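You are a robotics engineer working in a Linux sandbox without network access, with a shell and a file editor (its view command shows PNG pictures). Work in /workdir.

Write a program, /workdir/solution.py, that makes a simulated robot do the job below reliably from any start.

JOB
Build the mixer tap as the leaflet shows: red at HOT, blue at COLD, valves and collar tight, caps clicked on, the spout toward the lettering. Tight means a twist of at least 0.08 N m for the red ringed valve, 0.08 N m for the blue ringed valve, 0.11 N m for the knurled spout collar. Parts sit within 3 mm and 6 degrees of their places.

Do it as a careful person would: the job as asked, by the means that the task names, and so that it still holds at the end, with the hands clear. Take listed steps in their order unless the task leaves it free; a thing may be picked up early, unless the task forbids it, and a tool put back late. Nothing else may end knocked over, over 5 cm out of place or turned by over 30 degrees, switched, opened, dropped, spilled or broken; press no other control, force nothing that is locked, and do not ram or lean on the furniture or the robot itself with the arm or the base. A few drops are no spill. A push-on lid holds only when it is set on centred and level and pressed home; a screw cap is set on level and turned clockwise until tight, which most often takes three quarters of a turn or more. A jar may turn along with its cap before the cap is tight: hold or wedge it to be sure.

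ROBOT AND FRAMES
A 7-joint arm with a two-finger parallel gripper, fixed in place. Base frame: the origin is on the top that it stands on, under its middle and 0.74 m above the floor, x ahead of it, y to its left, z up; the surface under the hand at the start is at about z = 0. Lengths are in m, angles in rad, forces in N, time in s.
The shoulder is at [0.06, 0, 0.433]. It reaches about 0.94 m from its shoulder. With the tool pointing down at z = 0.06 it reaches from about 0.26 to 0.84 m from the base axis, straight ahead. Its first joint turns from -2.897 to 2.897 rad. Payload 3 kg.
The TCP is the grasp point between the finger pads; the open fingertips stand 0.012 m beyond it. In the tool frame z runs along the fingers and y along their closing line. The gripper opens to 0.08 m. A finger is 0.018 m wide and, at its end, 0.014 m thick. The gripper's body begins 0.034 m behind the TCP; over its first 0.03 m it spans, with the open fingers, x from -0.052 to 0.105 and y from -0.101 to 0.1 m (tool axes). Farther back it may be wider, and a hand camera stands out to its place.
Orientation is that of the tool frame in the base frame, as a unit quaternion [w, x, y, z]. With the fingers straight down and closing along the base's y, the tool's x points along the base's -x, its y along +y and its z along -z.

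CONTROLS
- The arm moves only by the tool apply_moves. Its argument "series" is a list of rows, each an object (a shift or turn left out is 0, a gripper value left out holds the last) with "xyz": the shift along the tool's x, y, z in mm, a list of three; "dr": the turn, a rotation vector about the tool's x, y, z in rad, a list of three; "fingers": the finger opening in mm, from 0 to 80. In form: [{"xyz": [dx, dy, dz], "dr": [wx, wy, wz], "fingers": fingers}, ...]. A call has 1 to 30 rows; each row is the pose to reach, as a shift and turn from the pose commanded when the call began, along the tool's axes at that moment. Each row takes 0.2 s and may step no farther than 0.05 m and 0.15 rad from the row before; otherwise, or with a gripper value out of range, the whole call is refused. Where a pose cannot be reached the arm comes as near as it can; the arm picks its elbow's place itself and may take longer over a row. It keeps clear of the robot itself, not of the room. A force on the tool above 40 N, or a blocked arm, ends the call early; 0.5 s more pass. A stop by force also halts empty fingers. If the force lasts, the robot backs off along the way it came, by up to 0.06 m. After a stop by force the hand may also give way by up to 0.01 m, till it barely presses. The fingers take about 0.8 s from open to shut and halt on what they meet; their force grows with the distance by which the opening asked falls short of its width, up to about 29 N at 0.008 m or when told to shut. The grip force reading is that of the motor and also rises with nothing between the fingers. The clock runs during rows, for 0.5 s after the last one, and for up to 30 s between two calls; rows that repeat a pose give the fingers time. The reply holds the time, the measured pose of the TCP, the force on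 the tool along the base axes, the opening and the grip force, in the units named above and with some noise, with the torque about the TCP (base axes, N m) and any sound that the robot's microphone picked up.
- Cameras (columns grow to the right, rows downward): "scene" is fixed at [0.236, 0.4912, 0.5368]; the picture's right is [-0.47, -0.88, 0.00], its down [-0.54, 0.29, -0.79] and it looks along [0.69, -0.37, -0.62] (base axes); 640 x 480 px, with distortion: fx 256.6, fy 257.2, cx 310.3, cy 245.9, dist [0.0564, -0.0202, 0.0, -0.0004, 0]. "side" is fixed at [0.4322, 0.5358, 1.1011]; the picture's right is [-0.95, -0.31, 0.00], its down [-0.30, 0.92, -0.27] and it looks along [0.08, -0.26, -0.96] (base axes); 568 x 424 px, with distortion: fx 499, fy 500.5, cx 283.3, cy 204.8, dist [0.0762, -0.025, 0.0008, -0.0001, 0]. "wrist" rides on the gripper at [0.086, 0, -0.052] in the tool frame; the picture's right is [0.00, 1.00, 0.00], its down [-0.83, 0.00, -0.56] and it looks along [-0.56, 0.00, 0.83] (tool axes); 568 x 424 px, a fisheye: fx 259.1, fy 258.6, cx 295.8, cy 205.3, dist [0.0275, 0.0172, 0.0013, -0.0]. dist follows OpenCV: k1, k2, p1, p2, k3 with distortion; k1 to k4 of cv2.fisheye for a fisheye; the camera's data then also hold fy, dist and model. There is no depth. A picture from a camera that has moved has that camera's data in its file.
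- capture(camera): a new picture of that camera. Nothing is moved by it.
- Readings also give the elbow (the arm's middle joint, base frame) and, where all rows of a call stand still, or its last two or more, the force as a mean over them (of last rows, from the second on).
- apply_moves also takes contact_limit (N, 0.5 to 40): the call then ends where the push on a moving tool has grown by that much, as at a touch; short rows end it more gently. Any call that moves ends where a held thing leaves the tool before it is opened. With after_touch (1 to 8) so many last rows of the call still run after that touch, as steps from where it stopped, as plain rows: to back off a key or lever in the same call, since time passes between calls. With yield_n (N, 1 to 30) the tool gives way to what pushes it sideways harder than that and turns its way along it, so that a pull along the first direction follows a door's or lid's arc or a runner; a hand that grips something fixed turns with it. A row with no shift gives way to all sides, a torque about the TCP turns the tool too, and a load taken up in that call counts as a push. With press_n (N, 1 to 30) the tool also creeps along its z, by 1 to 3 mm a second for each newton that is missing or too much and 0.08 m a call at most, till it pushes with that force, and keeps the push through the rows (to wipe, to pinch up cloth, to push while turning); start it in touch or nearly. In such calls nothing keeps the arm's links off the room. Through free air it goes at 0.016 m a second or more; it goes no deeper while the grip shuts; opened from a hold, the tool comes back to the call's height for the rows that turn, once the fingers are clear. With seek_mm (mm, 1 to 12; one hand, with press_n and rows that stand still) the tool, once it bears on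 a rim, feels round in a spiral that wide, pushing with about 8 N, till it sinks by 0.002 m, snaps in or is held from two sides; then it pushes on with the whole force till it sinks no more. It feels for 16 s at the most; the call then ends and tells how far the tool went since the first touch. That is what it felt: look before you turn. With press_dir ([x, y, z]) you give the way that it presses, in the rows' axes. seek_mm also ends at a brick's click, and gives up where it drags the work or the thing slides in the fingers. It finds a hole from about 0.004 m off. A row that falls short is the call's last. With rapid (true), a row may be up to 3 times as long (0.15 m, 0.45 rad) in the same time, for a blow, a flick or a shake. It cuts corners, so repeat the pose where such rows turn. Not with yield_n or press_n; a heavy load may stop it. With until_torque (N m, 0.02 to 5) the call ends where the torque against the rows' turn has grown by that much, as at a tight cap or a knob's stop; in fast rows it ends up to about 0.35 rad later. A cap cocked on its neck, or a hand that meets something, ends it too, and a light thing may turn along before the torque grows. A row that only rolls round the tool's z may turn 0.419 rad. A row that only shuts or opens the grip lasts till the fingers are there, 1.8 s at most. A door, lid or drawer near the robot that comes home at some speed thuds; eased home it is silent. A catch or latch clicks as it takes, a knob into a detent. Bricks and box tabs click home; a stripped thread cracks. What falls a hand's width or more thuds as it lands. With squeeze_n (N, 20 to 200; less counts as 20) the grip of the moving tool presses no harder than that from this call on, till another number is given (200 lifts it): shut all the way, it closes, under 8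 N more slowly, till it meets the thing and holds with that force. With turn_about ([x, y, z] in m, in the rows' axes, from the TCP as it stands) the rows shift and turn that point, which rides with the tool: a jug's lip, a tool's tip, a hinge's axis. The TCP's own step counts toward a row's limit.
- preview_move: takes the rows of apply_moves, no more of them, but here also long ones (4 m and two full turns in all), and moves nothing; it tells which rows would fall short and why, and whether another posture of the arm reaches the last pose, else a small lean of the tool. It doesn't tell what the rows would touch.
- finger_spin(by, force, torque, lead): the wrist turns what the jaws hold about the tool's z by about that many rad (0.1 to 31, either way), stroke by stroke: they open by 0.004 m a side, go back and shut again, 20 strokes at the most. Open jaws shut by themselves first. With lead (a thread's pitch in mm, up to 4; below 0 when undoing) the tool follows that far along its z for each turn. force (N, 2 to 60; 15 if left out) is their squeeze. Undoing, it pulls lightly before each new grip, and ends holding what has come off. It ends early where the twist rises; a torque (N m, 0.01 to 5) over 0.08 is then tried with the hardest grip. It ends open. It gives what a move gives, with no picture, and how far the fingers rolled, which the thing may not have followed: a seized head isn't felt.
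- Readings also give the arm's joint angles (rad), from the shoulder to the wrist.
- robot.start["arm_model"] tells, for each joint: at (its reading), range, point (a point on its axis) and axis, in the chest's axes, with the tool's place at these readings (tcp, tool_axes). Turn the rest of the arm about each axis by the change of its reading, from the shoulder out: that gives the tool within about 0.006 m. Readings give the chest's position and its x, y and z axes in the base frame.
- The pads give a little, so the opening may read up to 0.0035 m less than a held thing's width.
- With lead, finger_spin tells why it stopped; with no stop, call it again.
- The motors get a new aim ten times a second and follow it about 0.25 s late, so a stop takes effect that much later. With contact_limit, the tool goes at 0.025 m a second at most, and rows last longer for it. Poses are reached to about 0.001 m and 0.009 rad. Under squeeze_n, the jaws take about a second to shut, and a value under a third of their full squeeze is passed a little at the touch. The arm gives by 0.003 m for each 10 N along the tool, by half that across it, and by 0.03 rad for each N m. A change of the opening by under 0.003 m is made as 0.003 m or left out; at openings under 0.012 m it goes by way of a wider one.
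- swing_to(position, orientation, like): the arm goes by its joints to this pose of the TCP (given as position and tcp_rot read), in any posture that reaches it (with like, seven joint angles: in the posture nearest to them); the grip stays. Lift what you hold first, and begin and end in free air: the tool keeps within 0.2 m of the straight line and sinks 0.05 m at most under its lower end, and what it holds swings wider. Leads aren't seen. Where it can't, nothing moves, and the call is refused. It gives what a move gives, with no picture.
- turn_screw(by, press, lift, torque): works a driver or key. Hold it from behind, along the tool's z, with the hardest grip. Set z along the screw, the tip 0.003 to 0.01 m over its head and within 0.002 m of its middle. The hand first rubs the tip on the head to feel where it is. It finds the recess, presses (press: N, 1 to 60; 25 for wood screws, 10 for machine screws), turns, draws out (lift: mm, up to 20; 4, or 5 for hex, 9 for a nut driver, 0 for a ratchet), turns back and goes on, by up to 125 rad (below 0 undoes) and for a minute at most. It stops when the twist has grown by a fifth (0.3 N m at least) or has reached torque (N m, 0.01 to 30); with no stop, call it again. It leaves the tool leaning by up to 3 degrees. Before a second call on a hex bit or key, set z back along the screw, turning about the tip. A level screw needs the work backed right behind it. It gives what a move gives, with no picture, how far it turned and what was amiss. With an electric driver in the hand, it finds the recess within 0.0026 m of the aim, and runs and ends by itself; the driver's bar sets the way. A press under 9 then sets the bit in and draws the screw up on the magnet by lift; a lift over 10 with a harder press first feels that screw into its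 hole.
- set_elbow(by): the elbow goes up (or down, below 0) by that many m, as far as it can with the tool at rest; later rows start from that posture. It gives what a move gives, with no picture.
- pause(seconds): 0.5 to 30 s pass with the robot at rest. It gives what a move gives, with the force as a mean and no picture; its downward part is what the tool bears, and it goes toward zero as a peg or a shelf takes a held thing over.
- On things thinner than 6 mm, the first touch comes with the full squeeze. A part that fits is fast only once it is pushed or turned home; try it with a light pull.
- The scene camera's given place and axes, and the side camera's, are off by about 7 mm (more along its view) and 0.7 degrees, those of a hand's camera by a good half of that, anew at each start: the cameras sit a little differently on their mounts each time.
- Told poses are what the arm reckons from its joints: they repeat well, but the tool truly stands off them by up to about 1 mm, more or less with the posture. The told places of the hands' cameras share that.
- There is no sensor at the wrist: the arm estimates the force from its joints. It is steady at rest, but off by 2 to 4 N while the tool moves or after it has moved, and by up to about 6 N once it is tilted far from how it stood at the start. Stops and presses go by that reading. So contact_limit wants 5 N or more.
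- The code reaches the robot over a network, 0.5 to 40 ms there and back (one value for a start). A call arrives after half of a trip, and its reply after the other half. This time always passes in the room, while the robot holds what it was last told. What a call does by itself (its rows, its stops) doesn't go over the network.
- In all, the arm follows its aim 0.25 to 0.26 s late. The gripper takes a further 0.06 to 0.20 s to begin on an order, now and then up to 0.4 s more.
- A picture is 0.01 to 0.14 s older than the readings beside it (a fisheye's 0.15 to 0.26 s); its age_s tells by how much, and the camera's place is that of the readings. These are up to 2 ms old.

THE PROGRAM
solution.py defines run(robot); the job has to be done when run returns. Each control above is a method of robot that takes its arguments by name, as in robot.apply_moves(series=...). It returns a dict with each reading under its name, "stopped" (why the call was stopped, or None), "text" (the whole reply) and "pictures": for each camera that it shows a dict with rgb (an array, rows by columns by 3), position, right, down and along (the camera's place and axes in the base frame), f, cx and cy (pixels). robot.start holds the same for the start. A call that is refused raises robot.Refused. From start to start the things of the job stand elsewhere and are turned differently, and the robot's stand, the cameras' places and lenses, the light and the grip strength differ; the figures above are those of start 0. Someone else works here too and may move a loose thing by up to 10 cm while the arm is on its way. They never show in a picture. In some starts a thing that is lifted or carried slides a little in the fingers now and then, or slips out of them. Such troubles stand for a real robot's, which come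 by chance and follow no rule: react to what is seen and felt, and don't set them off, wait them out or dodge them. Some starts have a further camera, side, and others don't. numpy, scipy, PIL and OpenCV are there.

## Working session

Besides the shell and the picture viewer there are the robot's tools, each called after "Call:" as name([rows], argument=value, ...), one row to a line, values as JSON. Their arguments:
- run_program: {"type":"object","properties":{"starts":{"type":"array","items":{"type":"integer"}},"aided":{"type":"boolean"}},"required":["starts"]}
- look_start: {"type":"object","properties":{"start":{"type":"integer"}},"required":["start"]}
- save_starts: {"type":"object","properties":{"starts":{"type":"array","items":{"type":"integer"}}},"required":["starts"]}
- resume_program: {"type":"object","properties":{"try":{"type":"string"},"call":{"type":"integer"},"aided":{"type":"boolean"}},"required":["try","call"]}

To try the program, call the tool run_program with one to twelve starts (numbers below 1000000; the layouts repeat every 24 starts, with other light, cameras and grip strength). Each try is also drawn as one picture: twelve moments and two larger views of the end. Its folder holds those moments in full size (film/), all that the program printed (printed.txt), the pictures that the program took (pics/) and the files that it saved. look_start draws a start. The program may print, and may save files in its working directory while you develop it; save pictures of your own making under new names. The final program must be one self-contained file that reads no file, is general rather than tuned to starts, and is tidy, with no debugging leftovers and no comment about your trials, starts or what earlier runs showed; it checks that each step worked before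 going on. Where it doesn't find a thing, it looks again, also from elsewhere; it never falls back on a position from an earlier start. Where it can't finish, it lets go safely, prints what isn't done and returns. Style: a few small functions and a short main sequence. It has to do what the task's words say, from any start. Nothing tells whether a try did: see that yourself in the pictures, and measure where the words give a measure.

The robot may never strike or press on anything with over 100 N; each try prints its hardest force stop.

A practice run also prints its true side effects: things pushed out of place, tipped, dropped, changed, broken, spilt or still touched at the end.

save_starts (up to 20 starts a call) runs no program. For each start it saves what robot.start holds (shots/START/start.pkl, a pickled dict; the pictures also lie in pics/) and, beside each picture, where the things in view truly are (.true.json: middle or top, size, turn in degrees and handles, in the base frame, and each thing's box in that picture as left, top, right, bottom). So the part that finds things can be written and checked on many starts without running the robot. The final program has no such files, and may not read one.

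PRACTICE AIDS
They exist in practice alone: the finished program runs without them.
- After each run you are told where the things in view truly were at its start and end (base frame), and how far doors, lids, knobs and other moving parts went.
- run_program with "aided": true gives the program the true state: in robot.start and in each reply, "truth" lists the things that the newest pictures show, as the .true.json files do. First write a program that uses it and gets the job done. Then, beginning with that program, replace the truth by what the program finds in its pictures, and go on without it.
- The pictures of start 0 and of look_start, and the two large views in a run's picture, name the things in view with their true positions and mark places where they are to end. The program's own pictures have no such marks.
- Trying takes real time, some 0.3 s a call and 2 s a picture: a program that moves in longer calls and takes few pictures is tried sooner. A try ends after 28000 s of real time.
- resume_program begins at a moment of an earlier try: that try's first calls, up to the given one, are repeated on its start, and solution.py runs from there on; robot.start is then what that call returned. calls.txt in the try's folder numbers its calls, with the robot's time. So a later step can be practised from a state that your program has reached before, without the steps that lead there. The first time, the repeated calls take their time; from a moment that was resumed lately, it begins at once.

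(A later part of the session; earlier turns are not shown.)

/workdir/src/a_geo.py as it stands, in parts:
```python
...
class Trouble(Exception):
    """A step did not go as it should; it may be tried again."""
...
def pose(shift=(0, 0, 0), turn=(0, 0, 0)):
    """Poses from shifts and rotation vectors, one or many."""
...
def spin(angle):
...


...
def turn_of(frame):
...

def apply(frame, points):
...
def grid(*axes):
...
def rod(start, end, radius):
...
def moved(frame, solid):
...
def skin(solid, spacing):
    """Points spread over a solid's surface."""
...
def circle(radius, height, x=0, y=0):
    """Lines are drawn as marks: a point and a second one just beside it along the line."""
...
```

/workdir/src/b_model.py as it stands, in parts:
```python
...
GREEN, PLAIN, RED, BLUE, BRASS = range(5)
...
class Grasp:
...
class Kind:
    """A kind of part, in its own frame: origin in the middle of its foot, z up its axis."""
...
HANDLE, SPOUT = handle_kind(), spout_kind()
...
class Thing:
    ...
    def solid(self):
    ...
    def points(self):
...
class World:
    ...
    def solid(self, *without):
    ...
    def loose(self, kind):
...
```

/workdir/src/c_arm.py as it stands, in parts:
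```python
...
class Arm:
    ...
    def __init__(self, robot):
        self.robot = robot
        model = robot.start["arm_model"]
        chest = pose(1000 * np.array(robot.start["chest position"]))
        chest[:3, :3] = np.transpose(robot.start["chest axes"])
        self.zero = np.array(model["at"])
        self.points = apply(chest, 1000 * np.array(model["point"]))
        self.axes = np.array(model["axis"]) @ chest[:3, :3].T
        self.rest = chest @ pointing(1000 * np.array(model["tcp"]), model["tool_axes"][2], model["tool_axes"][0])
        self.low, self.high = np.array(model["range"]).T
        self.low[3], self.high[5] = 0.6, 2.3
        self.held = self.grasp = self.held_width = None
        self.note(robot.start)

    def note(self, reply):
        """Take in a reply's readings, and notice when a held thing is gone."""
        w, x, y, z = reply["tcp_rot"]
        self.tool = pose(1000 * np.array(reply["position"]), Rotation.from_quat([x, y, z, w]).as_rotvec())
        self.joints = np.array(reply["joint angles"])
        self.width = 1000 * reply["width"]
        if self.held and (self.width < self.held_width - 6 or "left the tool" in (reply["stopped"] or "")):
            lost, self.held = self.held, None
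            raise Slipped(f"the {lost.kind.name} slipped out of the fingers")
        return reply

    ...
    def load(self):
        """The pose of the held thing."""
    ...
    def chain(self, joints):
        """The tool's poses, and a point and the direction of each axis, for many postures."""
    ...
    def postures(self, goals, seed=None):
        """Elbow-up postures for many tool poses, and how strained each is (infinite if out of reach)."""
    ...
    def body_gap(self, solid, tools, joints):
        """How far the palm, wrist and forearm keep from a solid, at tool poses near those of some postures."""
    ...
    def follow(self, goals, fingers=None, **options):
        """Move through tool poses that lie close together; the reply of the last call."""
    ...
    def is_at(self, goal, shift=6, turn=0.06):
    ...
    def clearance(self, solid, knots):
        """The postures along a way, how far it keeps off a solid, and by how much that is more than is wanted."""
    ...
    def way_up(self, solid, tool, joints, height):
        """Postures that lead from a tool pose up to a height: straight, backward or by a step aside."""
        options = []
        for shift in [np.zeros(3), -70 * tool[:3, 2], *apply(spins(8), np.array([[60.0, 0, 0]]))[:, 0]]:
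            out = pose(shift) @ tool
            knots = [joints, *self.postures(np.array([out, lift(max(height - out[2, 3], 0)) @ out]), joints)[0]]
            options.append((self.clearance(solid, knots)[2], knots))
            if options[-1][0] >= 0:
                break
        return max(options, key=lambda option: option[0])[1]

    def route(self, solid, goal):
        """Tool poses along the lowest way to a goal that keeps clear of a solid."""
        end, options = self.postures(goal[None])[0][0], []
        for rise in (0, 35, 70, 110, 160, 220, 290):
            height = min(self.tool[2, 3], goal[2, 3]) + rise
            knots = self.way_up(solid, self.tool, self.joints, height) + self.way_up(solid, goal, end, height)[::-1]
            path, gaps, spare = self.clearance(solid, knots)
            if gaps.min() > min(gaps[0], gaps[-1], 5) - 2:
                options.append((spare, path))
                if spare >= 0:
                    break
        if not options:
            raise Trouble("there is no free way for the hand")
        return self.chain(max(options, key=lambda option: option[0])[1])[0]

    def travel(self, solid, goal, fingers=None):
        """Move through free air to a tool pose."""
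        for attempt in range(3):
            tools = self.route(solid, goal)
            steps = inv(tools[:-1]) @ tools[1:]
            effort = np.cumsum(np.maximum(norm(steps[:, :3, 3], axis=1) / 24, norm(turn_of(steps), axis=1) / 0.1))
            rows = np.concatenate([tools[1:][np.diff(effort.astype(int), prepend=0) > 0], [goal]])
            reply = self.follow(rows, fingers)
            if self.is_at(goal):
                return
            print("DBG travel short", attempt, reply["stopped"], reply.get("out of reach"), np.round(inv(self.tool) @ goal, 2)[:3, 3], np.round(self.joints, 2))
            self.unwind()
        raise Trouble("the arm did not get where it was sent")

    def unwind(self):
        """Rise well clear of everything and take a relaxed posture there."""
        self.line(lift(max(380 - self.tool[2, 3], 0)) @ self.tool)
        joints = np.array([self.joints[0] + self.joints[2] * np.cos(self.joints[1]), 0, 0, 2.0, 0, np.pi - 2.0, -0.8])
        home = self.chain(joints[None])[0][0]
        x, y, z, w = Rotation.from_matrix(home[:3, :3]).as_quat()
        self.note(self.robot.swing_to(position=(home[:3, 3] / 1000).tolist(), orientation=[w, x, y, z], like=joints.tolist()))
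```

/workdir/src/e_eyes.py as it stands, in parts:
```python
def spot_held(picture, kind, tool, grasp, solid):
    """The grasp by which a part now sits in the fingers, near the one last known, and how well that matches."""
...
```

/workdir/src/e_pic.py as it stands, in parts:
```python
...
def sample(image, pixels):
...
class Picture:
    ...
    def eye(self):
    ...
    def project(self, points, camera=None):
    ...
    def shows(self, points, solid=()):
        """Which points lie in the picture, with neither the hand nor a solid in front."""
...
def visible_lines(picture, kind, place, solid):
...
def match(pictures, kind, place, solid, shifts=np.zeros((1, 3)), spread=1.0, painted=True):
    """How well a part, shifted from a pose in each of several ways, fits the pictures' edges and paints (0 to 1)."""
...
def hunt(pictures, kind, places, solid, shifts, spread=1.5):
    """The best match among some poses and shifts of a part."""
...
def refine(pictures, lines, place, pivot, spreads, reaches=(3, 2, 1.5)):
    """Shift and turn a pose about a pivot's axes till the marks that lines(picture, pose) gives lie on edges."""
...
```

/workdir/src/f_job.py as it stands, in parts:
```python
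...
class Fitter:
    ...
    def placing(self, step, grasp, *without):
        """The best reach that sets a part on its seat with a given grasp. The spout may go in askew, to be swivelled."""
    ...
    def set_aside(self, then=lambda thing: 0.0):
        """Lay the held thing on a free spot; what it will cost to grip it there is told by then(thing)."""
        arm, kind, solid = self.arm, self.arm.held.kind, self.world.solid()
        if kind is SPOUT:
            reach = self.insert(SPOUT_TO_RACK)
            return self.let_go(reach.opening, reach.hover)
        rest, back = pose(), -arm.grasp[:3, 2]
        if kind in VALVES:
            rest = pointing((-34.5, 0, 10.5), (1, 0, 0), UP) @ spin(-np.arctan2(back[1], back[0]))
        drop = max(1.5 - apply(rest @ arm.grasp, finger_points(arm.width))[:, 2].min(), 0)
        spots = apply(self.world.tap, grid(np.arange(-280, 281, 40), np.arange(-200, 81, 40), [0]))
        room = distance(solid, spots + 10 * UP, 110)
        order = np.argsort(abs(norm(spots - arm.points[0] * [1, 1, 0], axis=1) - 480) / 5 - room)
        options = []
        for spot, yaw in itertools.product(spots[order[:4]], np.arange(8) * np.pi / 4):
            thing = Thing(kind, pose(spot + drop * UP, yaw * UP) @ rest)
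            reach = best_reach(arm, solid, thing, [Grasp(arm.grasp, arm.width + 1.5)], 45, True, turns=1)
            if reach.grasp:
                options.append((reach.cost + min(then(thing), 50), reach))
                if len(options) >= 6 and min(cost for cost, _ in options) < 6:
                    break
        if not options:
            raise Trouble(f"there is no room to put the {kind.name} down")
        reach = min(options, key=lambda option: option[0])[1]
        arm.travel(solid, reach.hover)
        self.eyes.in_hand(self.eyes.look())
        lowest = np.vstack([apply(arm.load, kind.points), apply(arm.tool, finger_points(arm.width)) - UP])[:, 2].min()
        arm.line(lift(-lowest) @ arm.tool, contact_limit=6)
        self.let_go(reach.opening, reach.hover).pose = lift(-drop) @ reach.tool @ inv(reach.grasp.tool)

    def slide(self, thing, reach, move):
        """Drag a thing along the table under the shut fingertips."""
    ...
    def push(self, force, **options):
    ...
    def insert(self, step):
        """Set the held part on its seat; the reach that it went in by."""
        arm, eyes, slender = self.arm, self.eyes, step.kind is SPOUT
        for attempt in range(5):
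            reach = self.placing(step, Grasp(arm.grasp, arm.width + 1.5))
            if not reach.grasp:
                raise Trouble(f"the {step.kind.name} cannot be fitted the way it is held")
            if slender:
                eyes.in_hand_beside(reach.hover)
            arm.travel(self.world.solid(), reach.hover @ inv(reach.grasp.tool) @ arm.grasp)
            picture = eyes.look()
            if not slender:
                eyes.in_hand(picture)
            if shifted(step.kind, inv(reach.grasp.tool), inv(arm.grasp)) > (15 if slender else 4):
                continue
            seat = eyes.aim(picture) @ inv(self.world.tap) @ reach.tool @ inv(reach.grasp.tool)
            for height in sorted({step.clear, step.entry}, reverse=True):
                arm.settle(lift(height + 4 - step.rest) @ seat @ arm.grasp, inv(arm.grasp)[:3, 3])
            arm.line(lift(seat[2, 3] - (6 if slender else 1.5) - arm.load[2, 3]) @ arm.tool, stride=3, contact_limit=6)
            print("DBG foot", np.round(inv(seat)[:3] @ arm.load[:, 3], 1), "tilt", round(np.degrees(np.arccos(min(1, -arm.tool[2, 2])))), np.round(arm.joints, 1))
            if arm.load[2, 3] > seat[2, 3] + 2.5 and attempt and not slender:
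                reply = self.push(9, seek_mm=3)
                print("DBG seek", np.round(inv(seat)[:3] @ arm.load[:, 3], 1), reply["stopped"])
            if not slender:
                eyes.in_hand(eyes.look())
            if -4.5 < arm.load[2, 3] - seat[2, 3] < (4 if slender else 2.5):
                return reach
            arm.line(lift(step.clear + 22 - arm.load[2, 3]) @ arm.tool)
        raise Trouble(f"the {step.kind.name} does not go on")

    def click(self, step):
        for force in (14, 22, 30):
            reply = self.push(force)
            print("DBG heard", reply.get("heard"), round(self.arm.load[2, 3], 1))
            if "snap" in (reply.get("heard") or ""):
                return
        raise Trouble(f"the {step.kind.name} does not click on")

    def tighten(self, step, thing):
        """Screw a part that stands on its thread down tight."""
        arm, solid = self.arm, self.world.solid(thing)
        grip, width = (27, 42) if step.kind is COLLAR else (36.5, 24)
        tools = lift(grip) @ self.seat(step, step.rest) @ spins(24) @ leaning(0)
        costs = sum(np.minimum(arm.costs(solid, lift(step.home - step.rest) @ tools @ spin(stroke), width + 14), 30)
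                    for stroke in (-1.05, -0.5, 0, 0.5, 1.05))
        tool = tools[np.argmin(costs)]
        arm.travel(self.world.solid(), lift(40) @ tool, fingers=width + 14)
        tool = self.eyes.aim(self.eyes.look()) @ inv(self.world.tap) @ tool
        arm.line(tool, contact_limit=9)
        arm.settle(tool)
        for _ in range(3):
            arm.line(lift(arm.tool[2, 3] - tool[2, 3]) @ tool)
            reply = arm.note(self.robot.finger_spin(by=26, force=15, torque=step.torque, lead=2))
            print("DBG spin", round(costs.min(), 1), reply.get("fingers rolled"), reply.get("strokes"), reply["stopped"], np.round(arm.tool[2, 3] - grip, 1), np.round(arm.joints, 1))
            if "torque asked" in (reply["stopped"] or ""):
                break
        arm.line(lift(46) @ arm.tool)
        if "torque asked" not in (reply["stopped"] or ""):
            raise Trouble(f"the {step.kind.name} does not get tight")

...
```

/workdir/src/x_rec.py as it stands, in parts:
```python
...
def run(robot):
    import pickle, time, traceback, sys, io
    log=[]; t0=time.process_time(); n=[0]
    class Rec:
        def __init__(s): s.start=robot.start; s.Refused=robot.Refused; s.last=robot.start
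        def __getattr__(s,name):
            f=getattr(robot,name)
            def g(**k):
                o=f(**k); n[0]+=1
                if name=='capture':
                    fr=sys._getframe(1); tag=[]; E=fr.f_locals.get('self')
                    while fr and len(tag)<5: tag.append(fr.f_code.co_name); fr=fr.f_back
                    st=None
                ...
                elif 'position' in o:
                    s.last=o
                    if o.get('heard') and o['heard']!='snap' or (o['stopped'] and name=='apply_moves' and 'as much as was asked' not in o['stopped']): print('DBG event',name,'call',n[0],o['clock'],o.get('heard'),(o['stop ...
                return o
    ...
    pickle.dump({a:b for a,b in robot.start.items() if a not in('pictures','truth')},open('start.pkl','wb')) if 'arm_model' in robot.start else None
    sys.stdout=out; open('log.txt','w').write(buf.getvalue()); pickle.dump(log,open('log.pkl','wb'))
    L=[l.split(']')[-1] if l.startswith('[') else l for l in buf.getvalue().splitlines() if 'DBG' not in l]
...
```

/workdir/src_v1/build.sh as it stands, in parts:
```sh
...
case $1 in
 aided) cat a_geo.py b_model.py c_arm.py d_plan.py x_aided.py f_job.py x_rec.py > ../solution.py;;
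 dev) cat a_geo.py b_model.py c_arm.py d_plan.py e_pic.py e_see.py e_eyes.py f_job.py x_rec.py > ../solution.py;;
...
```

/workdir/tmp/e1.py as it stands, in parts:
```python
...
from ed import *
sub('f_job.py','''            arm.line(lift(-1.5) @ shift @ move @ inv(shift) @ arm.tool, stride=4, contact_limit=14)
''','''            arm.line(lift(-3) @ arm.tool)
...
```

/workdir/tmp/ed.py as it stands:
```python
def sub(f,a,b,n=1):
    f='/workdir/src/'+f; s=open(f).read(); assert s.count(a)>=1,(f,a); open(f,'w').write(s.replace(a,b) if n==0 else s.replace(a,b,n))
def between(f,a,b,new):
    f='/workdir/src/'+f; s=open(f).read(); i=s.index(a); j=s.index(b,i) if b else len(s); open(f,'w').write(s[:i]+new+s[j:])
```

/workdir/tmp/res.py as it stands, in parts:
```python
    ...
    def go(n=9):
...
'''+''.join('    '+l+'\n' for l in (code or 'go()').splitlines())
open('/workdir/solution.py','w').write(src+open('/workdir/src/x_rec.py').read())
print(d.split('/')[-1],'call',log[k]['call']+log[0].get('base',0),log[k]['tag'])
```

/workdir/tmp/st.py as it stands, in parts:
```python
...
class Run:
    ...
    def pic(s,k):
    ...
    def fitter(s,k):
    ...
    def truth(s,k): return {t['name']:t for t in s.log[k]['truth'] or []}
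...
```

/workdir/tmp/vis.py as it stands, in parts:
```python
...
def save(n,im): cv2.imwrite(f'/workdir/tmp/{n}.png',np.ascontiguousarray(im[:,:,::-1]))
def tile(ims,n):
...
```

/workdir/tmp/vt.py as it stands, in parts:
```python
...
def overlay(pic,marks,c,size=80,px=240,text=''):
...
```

View /workdir/tmp/a.png

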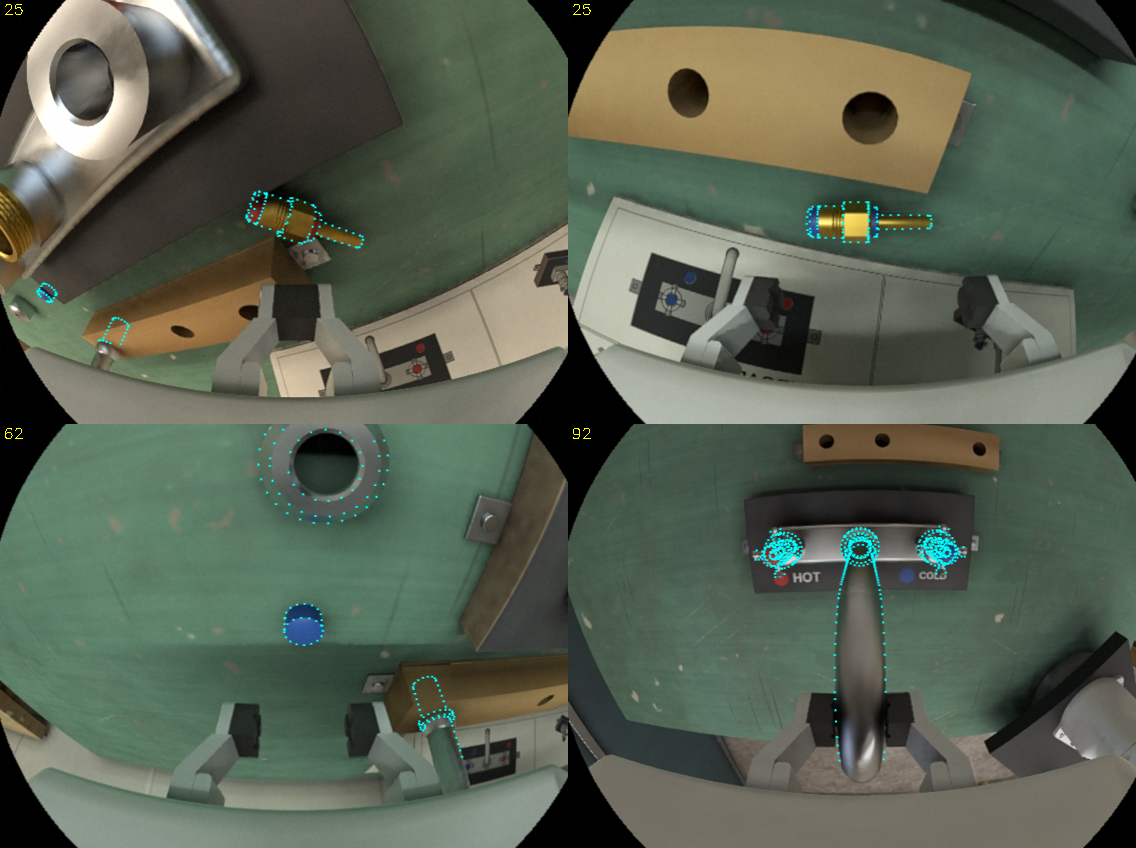

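```bash
cd /workdir/tmp; cat > t7.py <<'EOF'
from st import *
R=Run('027_start79')
for k in (88,89,90,91,97,99,100,103,104,105):
    F=R.fitter(k); t=R.truth(k).get('swan neck spout')
    if not F.arm.held or not t: print(k,'-'); continue
    L=F.arm.load; P=apply(L,skin(SPOUT.solid,2)); 
    g,sc=spot_held(R.pic(k),SPOUT,F.arm.tool,F.arm.grasp,F.world.solid()); L2=F.arm.tool@inv(g)
    print(k,R.log[k]['tag'][1],'truth',t['tilt'],t['yaw'],np.array(t['centre'])*1000,t['foot_top_z'],'est tilt',np.round(np.degrees(turn_of(inv(spin(np.arctan2(L2[1,0],L2[0,0])))@L2)),1),np.round(apply(L2,np.array([[56,0,102.]]))[0],1),round(L2[2,3],1))
print(R.truth(89)['swan neck spout'])
R=Run('027_start80'); F=R.fitter(62); a=F.arm
print(np.round(a.tool,2),np.round(a.joints,2)); sp=F.world.loose(SPOUT)[0]; print(np.round(sp.pose,2),R.truth(62).get('swan neck spout'))
T=a.tool.copy(); T[:3,3]=(668,395,28); j,_=a.postures(T[None],a.joints); print(j.round(2),a.body_gap(sp.solid,T[None],j))
posed,pts,ax=a.chain(j); print(pts[0].round(),ax[0].round(2)); P=sp.points; loc=apply(inv(T),P); i=np.argsort(norm(loc[:,:2],axis=1))[:3]; print(loc[i].round())
EOF
python3 t7.py
```

```text
88 take truth 1 -45.0 [ 522. -120.  166.] [0.064, 0.269] est tilt [-0.1 -0.2 -0. ] [ 522.1 -118.9  164.7] 62.6
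89 in_hand_beside truth 5 -134.0 [465. 241. 216.] [0.11, 0.322] est tilt [-0.3  1.5  0. ] [462.9 243.6 218.9] 118.4
90 insert truth 4 -136.0 [542. 166. 216.] [0.111, 0.321] est tilt [ 0.   0.1 -0. ] [540.  168.2 218.9] 117.0
91 in_hand_beside truth 3 -135.0 [464. 244. 216.] [0.112, 0.321] est tilt [-0.1 -0.2 -0. ] [462.  246.2 219.2] 117.0
97 in_hand_beside truth 3 -135.0 [464. 244. 217.] [0.112, 0.322] est tilt [ 0.1  0.  -0. ] [461.9 245.4 219.2] 117.2
99 in_hand_beside truth 3 -46.0 [ 588. -181.  158.] [0.054, 0.263] est tilt [-0.1  2.   0. ] [ 588.4 -180.7  160.2] 60.3
100 insert truth 2 -46.0 [ 522. -120.  158.] [0.055, 0.26] est tilt [-0.   0.5  0. ] [ 522.8 -119.3  159.5] 58.0
103 take truth 1 -45.0 [ 523. -120.  167.] [0.065, 0.269] est tilt [ 0.3  0.1 -0. ] [ 522.4 -119.7  167.7] 65.9
104 in_hand_beside truth 6 -135.0 [466. 239. 214.] [0.107, 0.321] est tilt [ 0.8  3.7 -0. ] [465.5 240.9 217.8] 119.6
105 insert truth 2 -134.0 [541. 167. 214.] [0.111, 0.318] est tilt [-0.2 -1.1 -0. ] [539.  170.3 218.6] 115.6
{'name': 'swan neck spout', 'centre': [0.465, 0.241, 0.216], 'size': [0.027, 0.136, 0.202], 'yaw': -134.0, 'tilt': 5, 'foot_top_z': [0.11, 0.322]}
[[ 0.000e+00 -1.000e+00 -0.000e+00  6.629e+02]
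 [-9.900e-01 -0.000e+00  1.700e-01  3.877e+02]
 [-1.700e-01 -0.000e+00 -9.900e-01  7.100e+01]
 [ 0.000e+00  0.000e+00  0.000e+00  1.000e+00]] [-1.98 -1.3   2.3   1.38  1.29  0.96 -1.64]
[[  1.    -0.     0.   560.52]
 [  0.     1.     0.   455.06]
 [  0.     0.     1.     4.  ]
 [  0.     0.     0.     1.  ]] {'name': 'swan neck spout', 'centre': [0.616, 0.455, 0.106], 'size': [0.027, 0.136, 0.202], 'yaw': 90.0, 'tilt': 1, 'foot_top_z': [0.004, 0.208]}
[[-2.03 -1.4   2.33  1.25  1.3   0.93 -1.62]] [-13.06152344]
[[ 60.   0. 433.]
 [ 60.   0. 433.]
 [199. 279. 486.]
 [256. 261. 430.]
 [580. 363. 233.]
 [580. 363. 233.]
 [668. 378. 127.]] [[ 0.    0.    1.  ]
 [ 0.9  -0.44  0.  ]
 [ 0.44  0.88  0.17]
 [-0.56  0.42 -0.71]
 [ 0.8   0.07 -0.59]
 [ 0.04  0.98  0.17]
 [-0.    0.17 -0.99]]
[[-64.  -6. -72.]
 [-64.  -2. -72.]
 [-65.  -6. -79.]]
```

```bash
cd /workdir/tmp; cat > t8.py <<'EOF'
from st import *
R=Run('027_start79'); ims=[]
for k in (88,89,91,99,104):
    F=R.fitter(k); p=R.pic(k)
    g,sc=spot_held(p,SPOUT,F.arm.tool,F.arm.grasp,F.world.solid()); L=F.arm.tool@inv(g)
    c=apply(L,np.array([[0,0,34.]]))[0]
    ims.append(np.vstack([overlay(p,[],c,70,224,f'{k}'),overlay(p,apply(L,visible_lines(p,SPOUT,L,[])),c,70,224,f'{sc:.2f}')]))
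    print(k,np.round(apply(inv(L),p.eye[None])[0]))
vis.save('a',np.hstack(ims))
for d in sorted(glob.glob('/workdir/runs/027*')):
    R=Run(d.split('/')[-1]); F=R.fitter(0); a=F.arm; J=np.array([l['state']['joints'] for l in R.log]); T=np.array([l['state']['tool'] for l in R.log])
    j,_=a.postures(T); e=norm(a.chain(j)[1][:,3]-a.chain(J)[1][:,3],axis=1)
    print(R.start,[(k,int(e[k])) for k in np.flatnonzero(e>90)])
EOF
python3 t8.py
```

```text
88 [-38.   1. 267.]
89 [-39.   1. 265.]
91 [-39.   1. 265.]
99 [-43.   2. 263.]
104 [-42.   2. 262.]
72 [(np.int64(4), 140), (np.int64(5), 92), (np.int64(6), 127), (np.int64(7), 105), (np.int64(12), 165), (np.int64(13), 161), (np.int64(14), 165), (np.int64(15), 203), (np.int64(16), 121), (np.int64(17), 123), (np.int64(23), 92), (np.int64(24), 95), (np.int64(31), 102), (np.int64(34), 108), (np.int64(35), 114), (np.int64(36), 211), (np.int64(37), 213), (np.int64(90), 90), (np.int64(91), 100), (np.int64(92), 101)]
73 [(np.int64(3), 95), (np.int64(4), 113), (np.int64(5), 171), (np.int64(20), 146), (np.int64(21), 121)]
74 [(np.int64(4), 136), (np.int64(6), 100), (np.int64(12), 95), (np.int64(13), 95), (np.int64(14), 125), (np.int64(15), 103), (np.int64(18), 105), (np.int64(19), 203), (np.int64(78), 117)]
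75 [(np.int64(3), 92), (np.int64(4), 141), (np.int64(5), 139), (np.int64(6), 172), (np.int64(18), 141), (np.int64(19), 143), (np.int64(20), 138), (np.int64(21), 139), (np.int64(26), 97), (np.int64(49), 166), (np.int64(53), 107), (np.int64(54), 105)]
76 [(np.int64(4), 102), (np.int64(10), 104), (np.int64(11), 127), (np.int64(18), 154), (np.int64(19), 160), (np.int64(20), 138), (np.int64(29), 197), (np.int64(30), 197)]
77 [(np.int64(12), 98), (np.int64(13), 97), (np.int64(18), 145), (np.int64(19), 157)]
78 [(np.int64(5), 99), (np.int64(6), 128), (np.int64(14), 90), (np.int64(67), 280), (np.int64(68), 279), (np.int64(69), 207), (np.int64(70), 215), (np.int64(71), 203), (np.int64(81), 158), (np.int64(82), 148), (np.int64(83), 155), (np.int64(84), 155)]
79 [(np.int64(3), 99), (np.int64(4), 152), (np.int64(5), 92), (np.int64(6), 152), (np.int64(7), 101), (np.int64(16), 94)]
80 [(np.int64(4), 93), (np.int64(10), 93), (np.int64(11), 103), (np.int64(18), 109), (np.int64(19), 113), (np.int64(56), 290), (np.int64(57), 421), (np.int64(58), 208), (np.int64(59), 212), (np.int64(60), 206), (np.int64(61), 97), (np.int64(62), 163), (np.int64(63), 151)]
81 [(np.int64(45), 122), (np.int64(65), 112), (np.int64(75), 101)]
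82 [(np.int64(4), 93), (np.int64(10), 117), (np.int64(31), 100), (np.int64(35), 174), (np.int64(36), 186), (np.int64(37), 153)]
83 [(np.int64(5), 112), (np.int64(6), 119), (np.int64(8), 132), (np.int64(29), 155), (np.int64(30), 253), (np.int64(55), 91)]
```

View /workdir/tmp/a.png

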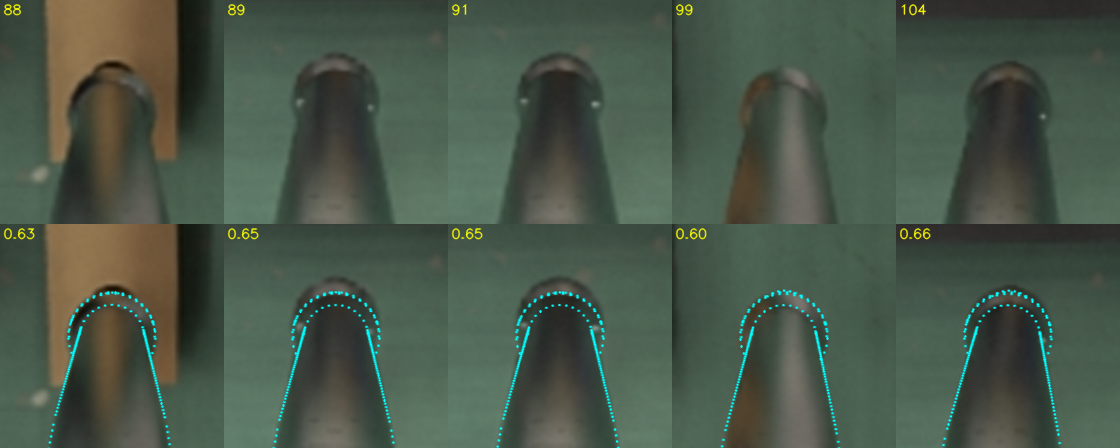

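```bash
cd /workdir/tmp; cat > t9.py <<'EOF'
from st import *
FOOT=Kind("spout's foot",SPOUT.profile,[],tubes=rod((0,0,36),(0,0,70),10))
def new(picture,tool,grasp,solid):
    solid=solid+moved(tool@inv(grasp),SPOUT.tubes[1:])
    places=tool@pose(turn=np.outer(np.arange(-0.14,0.141,0.004),(0,1,0)))@inv(grasp)
    shifts=grid([0],np.arange(-3,3.1,0.75),[0])@tool[:3,:3].T
    seen=hunt([picture],FOOT,places,[],shifts,spread=1.0) 
    place=refine([picture],lambda v,at:visible_lines(v,FOOT,at,[]),seen.pose,tool,[.1,.1,.1,.006,.006,.001],(1.5,1.5))
    return place,seen.score
m0=match
def m1(p,k,*a,**kw): kw['painted']=False; return m0(p,k,*a,**kw)
vt.match=m1
ims=[]
for d in sorted(glob.glob('/workdir/runs/02[47]*')):
    R=Run(d.split('/')[-1]); n=0
    for k,l in enumerate(R.log):
        if l['tag'][1]=='in_hand_beside' and n<1+2*(R.start==79):
            n+=1; F=R.fitter(k); p=R.pic(k); a=F.arm
            g,sc=spot_held(p,SPOUT,a.tool,a.grasp,F.world.solid()); L=a.tool@inv(g)
            N,s2=new(p,a.tool,a.grasp,[]); t=R.truth(k).get('swan neck spout')
            print(R.start,k,t and t['tilt'],np.round(np.degrees(np.arccos([L[2,2],N[2,2]])),1),np.round((inv(L)@N)[:3,3],1),round(s2,2))
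            ims.append(overlay(p,apply(N,visible_lines(p,FOOT,N,[]))[::2],apply(N,np.array([[0,0,34.]]))[0],50,140,f'{R.start}'))
vis.save('a',vis.tile(ims,7))
EOF
python3 t9.py
```

```text
49 125 1 [0.2 0.2] [0.1 0.  0.2] 0.61
52 115 1 [0.2 0.2] [ 0.3 -0.   0.1] 0.64
53 97 1 [0.  0.1] [-0.   0.1  0.1] 0.51
57 109 1 [0.5 0.4] [-0.   0.1 -0.5] 0.5
60 137 1 [0.3 0.2] [0.  0.2 0.2] 0.58
61 94 1 [0.3 0.4] [ 0.1  0.1 -0.5] 0.49
64 87 1 [0.2 0.2] [-0.1  0.2  0.3] 0.53
72 107 0 [0.2 0.1] [ 0.  -0.  -0.2] 0.49
73 94 1 [0.2 0.2] [-0.2 -0.5  0. ] 0.6
74 94 2 [1.1 5. ] [18.   4.9 -2.4] 0.5
75 100 1 [0.1 0.1] [ 0.1  0.1 -0.3] 0.49
77 99 1 [0.1 0.2] [-0.  -0.   0.1] 0.53
78 95 2 [0.5 0.6] [-0.1  0.1 -0.6] 0.48
79 89 5 [1.5 1.4] [ 0.2 -0.   0.1] 0.49
79 91 3 [0.2 1.4] [-5.2  0.1  1.3] 0.5
79 93 4 [0.4 2. ] [-6.  -0.3  1.4] 0.53
80 97 1 [0.2 0.3] [ 0.1 -0.   0.1] 0.54
82 97 1 [0.1 0.2] [ 0.2  0.  -0.2] 0.6
83 88 1 [0.2 0.2] [ 0.2 -0.1 -0.1] 0.51
```

View /workdir/tmp/a.png

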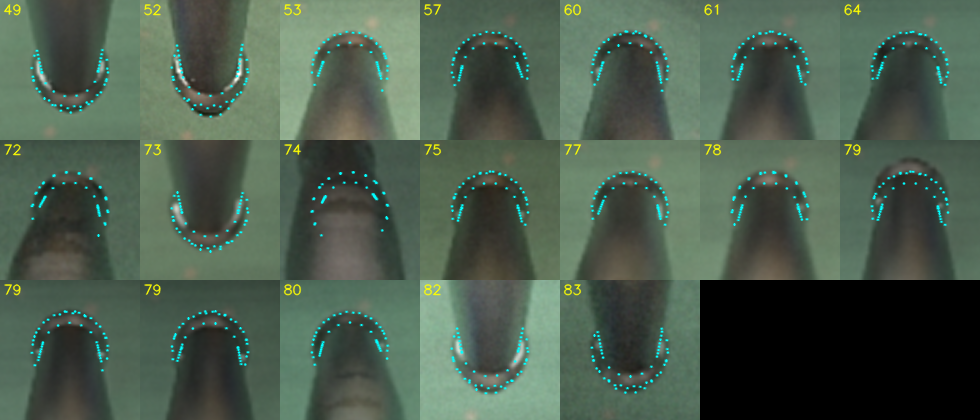

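```bash
cd /workdir/tmp; python3 - <<'EOF'
from ed import *
between('e_eyes.py','def spot_held','class Eyes','''def spot_held(picture, kind, tool, grasp, solid):
    """The grasp by which a part now sits in the fingers, near the one last known, and how well that matches."""
    if kind is SPOUT:
        shifts, tilts, spreads = grid([0], [0], (-3, 0, 3)), np.arange(-0.14, 0.141, 0.005), [0.5, 0.5, 0.5, 0.02, 0.005, 0.01]
    else:
        shifts = grid(np.arange(-9, 9.1, 0.75), (-1, 0, 1), np.arange(-9, 12.1, 0.75))
        tilts, spreads = np.arange(-0.32, 0.33, 0.08), [1, 1, 1, 0.01, 0.015, 0.01]
    best, painted = (-1, None), kind in VALVES + CAPS
    for tilt in tilts:
        place = tool @ pose(turn=(0, tilt, 0)) @ inv(grasp)
        scores = match([picture], kind, place, solid, shifts @ tool[:3, :3].T, painted=painted)
        if kind is SPOUT:
            halo = apply(place, circle(16, 34)[:, 0])
            seen = picture.shows(halo, moved(place, kind.solid))
            scores -= 0.1 * abs(tilt) + 0.004 * np.sum(seen * (1 - sample(picture.paint[..., GREEN], picture.project(halo[None]))))
        else:
            scores -= 0.03 * np.log1p(norm(shifts, axis=1)) + 0.15 * np.sqrt(abs(tilt))
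        best = max(best, (scores.max(), pose(tool[:3, :3] @ shifts[scores.argmax()]) @ place), key=lambda option: option[0])
    place = refine([picture], lambda view, at: visible_lines(view, kind, at, solid), best[1], tool, spreads, (2, 1.5, 1.5))
    return inv(place) @ tool, match([picture], kind, place, solid, painted=painted)[0]


''')
EOF
cat > t9.py <<'EOF'
from st import *
ims=[]
for d in sorted(glob.glob('/workdir/runs/02[47]*')):
    R=Run(d.split('/')[-1]); n=0
    for k,l in enumerate(R.log):
        if l['tag'][1]=='in_hand_beside' and (n<1 or R.start==79 and k in(91,104)):
            n+=1; F=R.fitter(k); p=R.pic(k); a=F.arm
            g,sc=spot_held(p,SPOUT,a.tool,a.grasp,F.world.solid()); L=a.tool@inv(g); t=R.truth(k).get('swan neck spout')
            print(R.start,k,t and t['tilt'],np.round(np.degrees(np.arccos(L[2,2])),1),np.round((inv(a.load)@L)[:3,3],1),round(sc,2),end=' | ')
            ims.append(overlay(p,apply(L,visible_lines(p,SPOUT,L,[]))[::2],apply(L,np.array([[0,0,34.]]))[0],50,140,f'{R.start}'))
vis.save('a',vis.tile(ims,7))
EOF
python3 t9.py
```

```text
49 125 1 0.1 [ 0.3  0.6 -3. ] 0.69 | 52 115 1 0.2 [ 0.7  0.3 -2.5] 0.71 | 53 97 1 0.3 [-0.5 -1.  -2.7] 0.65 | 57 109 1 0.5 [ 1.6 -0.1  0.2] 0.66 | 60 137 1 0.5 [ 0.4 -0.7 -2.3] 0.68 | 61 94 1 0.3 [-0.4  1.2 -3. ] 0.66 | 64 87 1 0.3 [-0.2  0.7 -3. ] 0.64 | 72 107 0 0.2 [ 0.4 -0.6  3.1] 0.64 | 73 94 1 0.4 [ 0.6 -0.9 -3.1] 0.69 | 74 94 2 1.5 [-5.2 -2.4  1. ] 0.63 | 75 100 1 0.3 [ 0.9 -1.1 -3.2] 0.66 | 77 99 1 0.4 [ 0.9 -0.6 -3.3] 0.66 | 78 95 2 0.5 [-0.1 -0.6  0.6] 0.66 | 79 89 5 2.5 [-8.8 -1.  -1.1] 0.65 | 79 91 3 0.7 [-3.  -0.1 -2.4] 0.65 | 79 104 6 3.6 [-11.4   2.5  -0.8] 0.68 | 80 97 1 0.3 [-0.5  0.8  2.9] 0.65 | 82 97 1 0.2 [-0.3  0.8 -2.9] 0.69 | 83 88 1 0.2 [-0.3 -1.1 -3. ] 0.64 | 
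```

View /workdir/tmp/a.png

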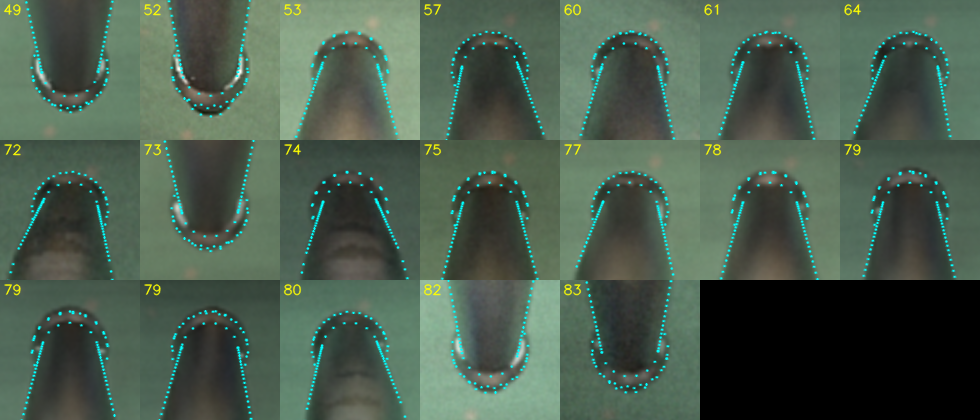

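```bash
cd /workdir/tmp; python3 - <<'EOF'
from ed import *
sub('e_eyes.py','grid([0], [0], (-3, 0, 3)), np.arange(-0.14','np.zeros((1, 3)), np.arange(-0.14')
sub('e_eyes.py','circle(16, 34)','circle(15.5, 34)')
sub('e_eyes.py','0.004 * np.sum(seen','0.012 * np.sum(seen')
sub('e_eyes.py','tool, spreads, (2, 1.5, 1.5))','tool, spreads, (1.5,) * 3 if kind is SPOUT else (3, 2, 1.5))')
# sounds
sub('c_arm.py','''        self.held = self.grasp = self.held_width = None
''','''        self.held = self.grasp = self.held_width = None
        self.heard = ""
''')
sub('c_arm.py','''        self.width = 1000 * reply["width"]
''','''        self.width = 1000 * reply["width"]
        self.heard += reply.get("heard") or ""
''')
between('f_job.py','    def click(self','    def tighten','''    def click(self, step):
        """Press the held cap on, unless it was heard to snap as it was set on."""
        for force in (14, 22, 30):
            if "snap" not in self.arm.heard:
                self.push(force)
        print("DBG heard", self.arm.heard, round(self.arm.load[2, 3], 1))
        if "snap" not in self.arm.heard:
            raise Trouble(f"the {step.kind.name} does not click on")

''')
sub('f_job.py','''        for attempt in range(5):
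            reach = self.placing(step, Grasp(arm.grasp, arm.width + 1.5))
''','''        for attempt in range(5):
            reach, arm.heard = self.placing(step, Grasp(arm.grasp, arm.width + 1.5)), ""
''')
sub('f_job.py','''@ reach.tool @ inv(reach.grasp.tool)
            for height''','''@ reach.tool @ inv(reach.grasp.tool)
            seat = seat @ pose((slender * (0, 0, -3.5, 3.5, -6)[attempt], 0, 0))
            for height''')
sub('f_job.py','(4 if slender else 2.5)','(7 if slender else 2.5)')
sub('f_job.py','(6 if slender else 1.5)','(4 if slender else 1.5)')
sub('x_rec.py',"                    s.last=o\n","                    s.last=o; calls.append((n[0],name,{a:b for a,b in k.items() if a!='series'},len(k.get('series',[])),np.round(1000*np.array(o['position']),1),o['contact_force'],o['width'],o['stopped'],o.get('heard'),o['joint angles'],sys._getframe(1).f_code.co_name+'<'+sys._getframe(2).f_code.co_name+'<'+sys._getframe(3).f_code.co_name))\n")
sub('x_rec.py',"    log=[]; t0","    log=[]; calls=[]; t0")
sub('x_rec.py',"pickle.dump(log,open('log.pkl','wb'))","pickle.dump(log,open('log.pkl','wb')); pickle.dump(calls,open('calls.pkl','wb'))")
EOF
python3 t9.py; echo; python3 - <<'EOF'
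from st import *
for run,ks in(('027_start80',range(52,65)),('027_start78',range(65,72))):
    R=Run(run)
    for k in ks: print(k,R.log[k]['tag'][1],np.round(R.log[k]['state']['joints'],2),np.round(R.log[k]['state']['tool'][:3,3]))
EOF
```

```text
49 125 1 0.2 [0.  0.4 0.1] 0.69 | 52 115 1 0.2 [ 0.2  0.2 -0.1] 0.7 | 53 97 1 0.0 [-0.9 -1.   0. ] 0.64 | 57 109 1 0.5 [ 1.6 -0.1  0.2] 0.66 | 60 137 1 0.3 [-0.  -0.7 -0.2] 0.66 | 61 94 1 0.3 [-0.9  1.   0.2] 0.66 | 64 87 1 0.2 [-0.6  0.6  0.1] 0.64 | 72 107 0 0.2 [ 0.8 -0.9 -0.1] 0.63 | 73 94 1 0.2 [ 0.  -0.6 -0. ] 0.69 | 74 94 2 1.7 [-7.4 -0.7  1.3] 0.57 | 75 100 1 0.0 [ 0.5 -1.1  0.2] 0.65 | 77 99 1 0.1 [ 0.5 -0.5 -0.2] 0.66 | 78 95 2 0.5 [-0.1 -0.7  0.6] 0.66 | 79 89 5 2.8 [-9.1 -0.9  1.8] 0.65 | 79 91 3 1.0 [-3.4 -0.   0.5] 0.65 | 79 104 6 4.1 [-12.8   1.8   2.9] 0.66 | 80 97 1 0.2 [-0.1  0.7 -0.1] 0.66 | 82 97 1 0.2 [-0.9  0.6  0.4] 0.7 | 83 88 1 0.2 [-0.8 -0.8  0.3] 0.63 | 
52 insert [ 0.74  0.23  0.14  2.68 -0.13  0.24  0.22] [310. 320. 159.]
53 insert [ 0.82  0.4   0.04  2.64 -0.22  0.11  0.28] [311. 320. 112.]
54 height_of [ 0.73  0.23  0.14  2.68 -0.14  0.24  0.22] [310. 319. 158.]
55 look_at [0.52 0.43 0.16 2.83 0.19 0.37 0.09] [222. 154.  72.]
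56 refit [-1.38 -0.61  2.41  2.86  1.53  0.79 -3.61] [190. 142.  74.]
57 take [-0.91 -0.97  2.13  2.88  1.71  1.23 -3.57] [189. 141.  79.]
58 insert [-1.66 -0.98  2.1   1.87  1.02  1.41 -3.22] [491. 321. 163.]
59 insert [-1.71 -1.06  2.18  1.84  1.07  1.36 -3.25] [491. 320. 116.]
60 height_of [-1.67 -0.98  2.11  1.87  1.01  1.4  -3.22] [491. 320. 162.]
61 look_at [-2.14 -1.56  1.97  0.86  1.3   1.27  0.18] [733. 389. 105.]
62 refit [-1.98 -1.3   2.3   1.38  1.29  0.96 -1.64] [663. 388.  71.]
63 look_at [-0.94 -0.54  2.48  2.62  1.34  0.34 -0.9 ] [170. 351. 106.]
64 refit [ 0.96  0.48  0.12  2.78 -0.64  0.09 -2.46] [145. 286.  71.]
65 height_of [ 0.35  0.21 -0.14  2.73  0.19  0.22  0.03] [445.  64. 158.]
66 look_at [-0.28  0.48  0.21  2.78  0.71 -0.14 -0.41] [380. -74.  79.]
67 refit [ 1.09  0.89 -0.87  2.64  1.79  0.65 -0.88] [379. -73.  69.]
68 take [ 1.09  0.87 -0.89  2.64  1.77  0.65 -0.87] [378. -73.  73.]
69 insert [ 1.54  0.64 -1.14  2.62  1.22  0.62 -0.14] [445.  65. 159.]
70 insert [ 1.44  0.69 -1.02  2.58  1.32  0.6  -0.22] [445.  64. 133.]
71 height_of [ 1.51  0.63 -1.1   2.62  1.22  0.6  -0.15] [443.  66. 154.]
```

```bash
cd /workdir/tmp; python3 - <<'EOF'
from ed import *
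sub('c_arm.py','''            if self.is_at(goal):
                return
''','''            if self.is_at(goal):
                return self.raise_elbow()
''')
sub('c_arm.py','''    def unwind(self):''','''    def raise_elbow(self):
        """Bring the elbow up to where the planned postures have it, if it has wandered off."""
        now, planned = self.chain(np.array([self.joints, self.postures(self.tool[None])[0][0]]))[1][:, 3]
        if planned[2] > now[2] + 15 and norm(planned - now) > 90:
            self.note(self.robot.set_elbow(by=(planned[2] - now[2]) / 1000))
            print("DBG elbow", round(norm(planned - now)), round(norm(planned - self.chain(self.joints[None])[1][0, 3])))

    def unwind(self):''')
EOF
cat > c1.py <<'EOF'
print(np.round(a.joints,2),np.round(a.tool[:3,3],1)); a.raise_elbow(); print(np.round(a.joints,2),np.round(a.tool[:3,3],1))
stages[3].reverse(); go(1)
EOF
python3 res.py 027_start80 57 <(echo) >/dev/null; python3 res.py 027_start80 60 c1.py
```

```text
027_start80 call 294 ['look', 'height_of', 'fit', 'build', 'run']
```

Call:
resume_program(try="027_start80", call=294, aided=true)

```text
start 80: the program ran to its end; ended at 735 s after 83 calls; force stops 1, the hardest at 40 N; side effects: none; picture: runs/028_start80/film.png
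truly, at the start (base frame, m): valve shroud middle [0.11, 0.45, 0.012], turned 42.0 degrees; cross handle middle [0.189, 0.141, 0.009], turned -91.0 degrees; valve shroud middle [0.734, 0.361, 0.012], turned -5.0 degrees; cross handle middle [0.499, 0.175, 0.009], turned 81.0 degrees; spout bush middle [0.403, 0.158, 0.02], turned 150.0 degrees; swan neck spout middle [0.616, 0.455, 0.106], turned 90.0 degrees; red ringed valve middle [0.39, 0.512, 0.011], turned 111.0 degrees; red handle cap middle [0.145, 0.286, 0.007], turned 101.0 degrees; blue ringed valve middle [0.442, 0.516, 0.011], turned -56.0 degrees; blue handle cap middle [0.661, 0.389, 0.007], turned -42.0 degrees; knurled spout collar middle [0.657, 0.302, 0.014], turned 27.0 degrees; leaflet middle [0.331, 0.653, 0.133], turned -4.0 degrees
truly, at the end (base frame, m): valve shroud middle [0.31, 0.321, 0.086], turned 43.0 degrees; cross handle middle [0.49, 0.32, 0.107], turned -86.0 degrees; valve shroud middle [0.49, 0.32, 0.086], turned 86.0 degrees; cross handle middle [0.31, 0.32, 0.107], turned 90.0 degrees; spout bush middle [0.403, 0.158, 0.02], turned 150.0 degrees; swan neck spout middle [0.616, 0.456, 0.106], turned 90.0 degrees; red ringed valve middle [0.31, 0.32, 0.089], turned 15.0 degrees; red handle cap middle [0.31, 0.32, 0.123], turned 86.0 degrees; blue ringed valve middle [0.49, 0.32, 0.089], turned -105.0 degrees; blue handle cap middle [0.49, 0.32, 0.123], turned -87.0 degrees; knurled spout collar middle [0.657, 0.302, 0.014], turned 27.0 degrees; leaflet middle [0.331, 0.653, 0.133], turned -4.0 degrees


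Trying again: the hand met something | cpu 7
```

```bash
cd /workdir; cat > tmp/calls.py <<'EOF'
import sys,pickle,glob,numpy as np
d=sorted(glob.glob(f'/workdir/runs/*{sys.argv[1]}'))[-1]; a,b=int(sys.argv[2]),int(sys.argv[3])
for c in pickle.load(open(d+'/calls.pkl','rb')):
    if a<=c[0]<=b: print(c[0],c[1][:6],c[2] or '',c[3],c[4],np.round(c[5]).astype(int),round(c[6]*1000,1),(c[7] or '')[8:60],c[8] or '',np.round(c[9],1) if len(sys.argv)>4 else '',c[10].replace('follow<',''))
EOF
cut -c1-170 runs/028_start80/log.txt | head -16
```

```text
[0][-1.67 -0.98  2.11  1.87  1.01  1.4  -3.22] [490.9 320.1 162.6]
DBG elbow 206 60
[-2.27 -0.61  2.83  1.92  0.46  1.08 -2.91] [491.1 320.7 163.4]
DBG == blue cap at COLD 596.3
[1]DBG found blue cap 0.77 [662. 389.   8.]
DBG plan 0.8 inf
DBG elbow 142 86
[2]DBG refit blue cap 0.8 [-0.3  0.   0. ]
DBG event apply_moves call 19 639.0 None stopped in row 1: the arm was blocked (forearm on something outside); the commanded pose i [666. 396.  26.]
Trying again: the hand met something
DBG == red cap at HOT 642.1
DBG elbow 154 105
[3]DBG found red cap 0.81 [146. 286.   8.]
DBG plan 0.8 inf
[4]DBG refit red cap 0.8 [ 0.4 -0.3  0. ]
DBG grip red cap 19.8 21 cost 0.8 tilt 10 [ 1.1  0.7 -0.   2.6 -0.8 -0.  -2.3]
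```

```bash
cd /workdir/tmp; python3 - <<'EOF'
from ed import *
between('c_arm.py','        return self.chain(max(options, key=lambda option: option[0])[1])[0]','    def raise_elbow','''        return max(options, key=lambda option: option[0])[1]

    def pass_through(self, postures, goal, fingers=None):
        """Move the tool along the way that it takes in some postures, and on to a goal."""
        tools = self.chain(postures)[0]
        steps = inv(tools[:-1]) @ tools[1:]
        effort = np.cumsum(np.maximum(norm(steps[:, :3, 3], axis=1) / 24, norm(turn_of(steps), axis=1) / 0.1))
        self.follow(np.concatenate([tools[1:][np.diff(effort.astype(int), prepend=0) > 0], [goal]]), fingers)

    def travel(self, solid, goal, fingers=None):
        """Move through free air to a tool pose."""
        for attempt in range(3):
            if attempt or abs(self.joints[2]) > 1.5:
                self.unwind(solid)
            self.pass_through(self.route(solid, goal), goal, fingers)
            if self.is_at(goal):
                return self.raise_elbow()
            print("DBG travel short", attempt, np.round(inv(self.tool) @ goal, 2)[:3, 3], np.round(self.joints, 2))
        raise Trouble("the arm did not get where it was sent")

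''')
sub('c_arm.py','"""Tool poses along the lowest way','"""The postures along the lowest way')
between('c_arm.py','    def unwind(self):','        home = self.chain','''    def unwind(self, solid):
        """Rise well clear of everything and take a relaxed posture there."""
        print("DBG unwind", np.round(self.joints, 2))
        way = self.clearance(solid, self.way_up(solid, self.tool, self.joints, 340))[0]
        self.pass_through(way, self.chain(way[-1:])[0][0])
        joints = np.array([np.arctan2(*(self.tool[:3, 3] - self.points[0])[1::-1]), 0, 0, 2.3, 0, np.pi - 2.3, -0.8])
''')
EOF
python3 res.py 027_start80 60 'stages[3].reverse(); go(1)'; python3 - <<'EOF'
from st import *
F=Run('027_start80').fitter(60); print(F.arm.chain(np.array([[0,0,0,2.3,0,np.pi-2.3,-.8]]))[0].round(2), F.arm.low,F.arm.high)
EOF
```

```text
027_start80 call 294 ['look', 'height_of', 'fit', 'build', 'run']
[[[-7.0000e-01 -7.2000e-01  0.0000e+00  5.7184e+02]
  [-7.2000e-01  7.0000e-01  0.0000e+00  1.5000e-01]
  [-0.0000e+00 -0.0000e+00 -1.0000e+00  3.4781e+02]
  [ 0.0000e+00  0.0000e+00  0.0000e+00  1.0000e+00]]] [-2.86234 -1.72788 -2.86234  0.6     -2.86234 -0.57596 -3.64774] [2.86234 1.72788 2.86234 3.03687 2.86234 2.3     2.07694]
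```

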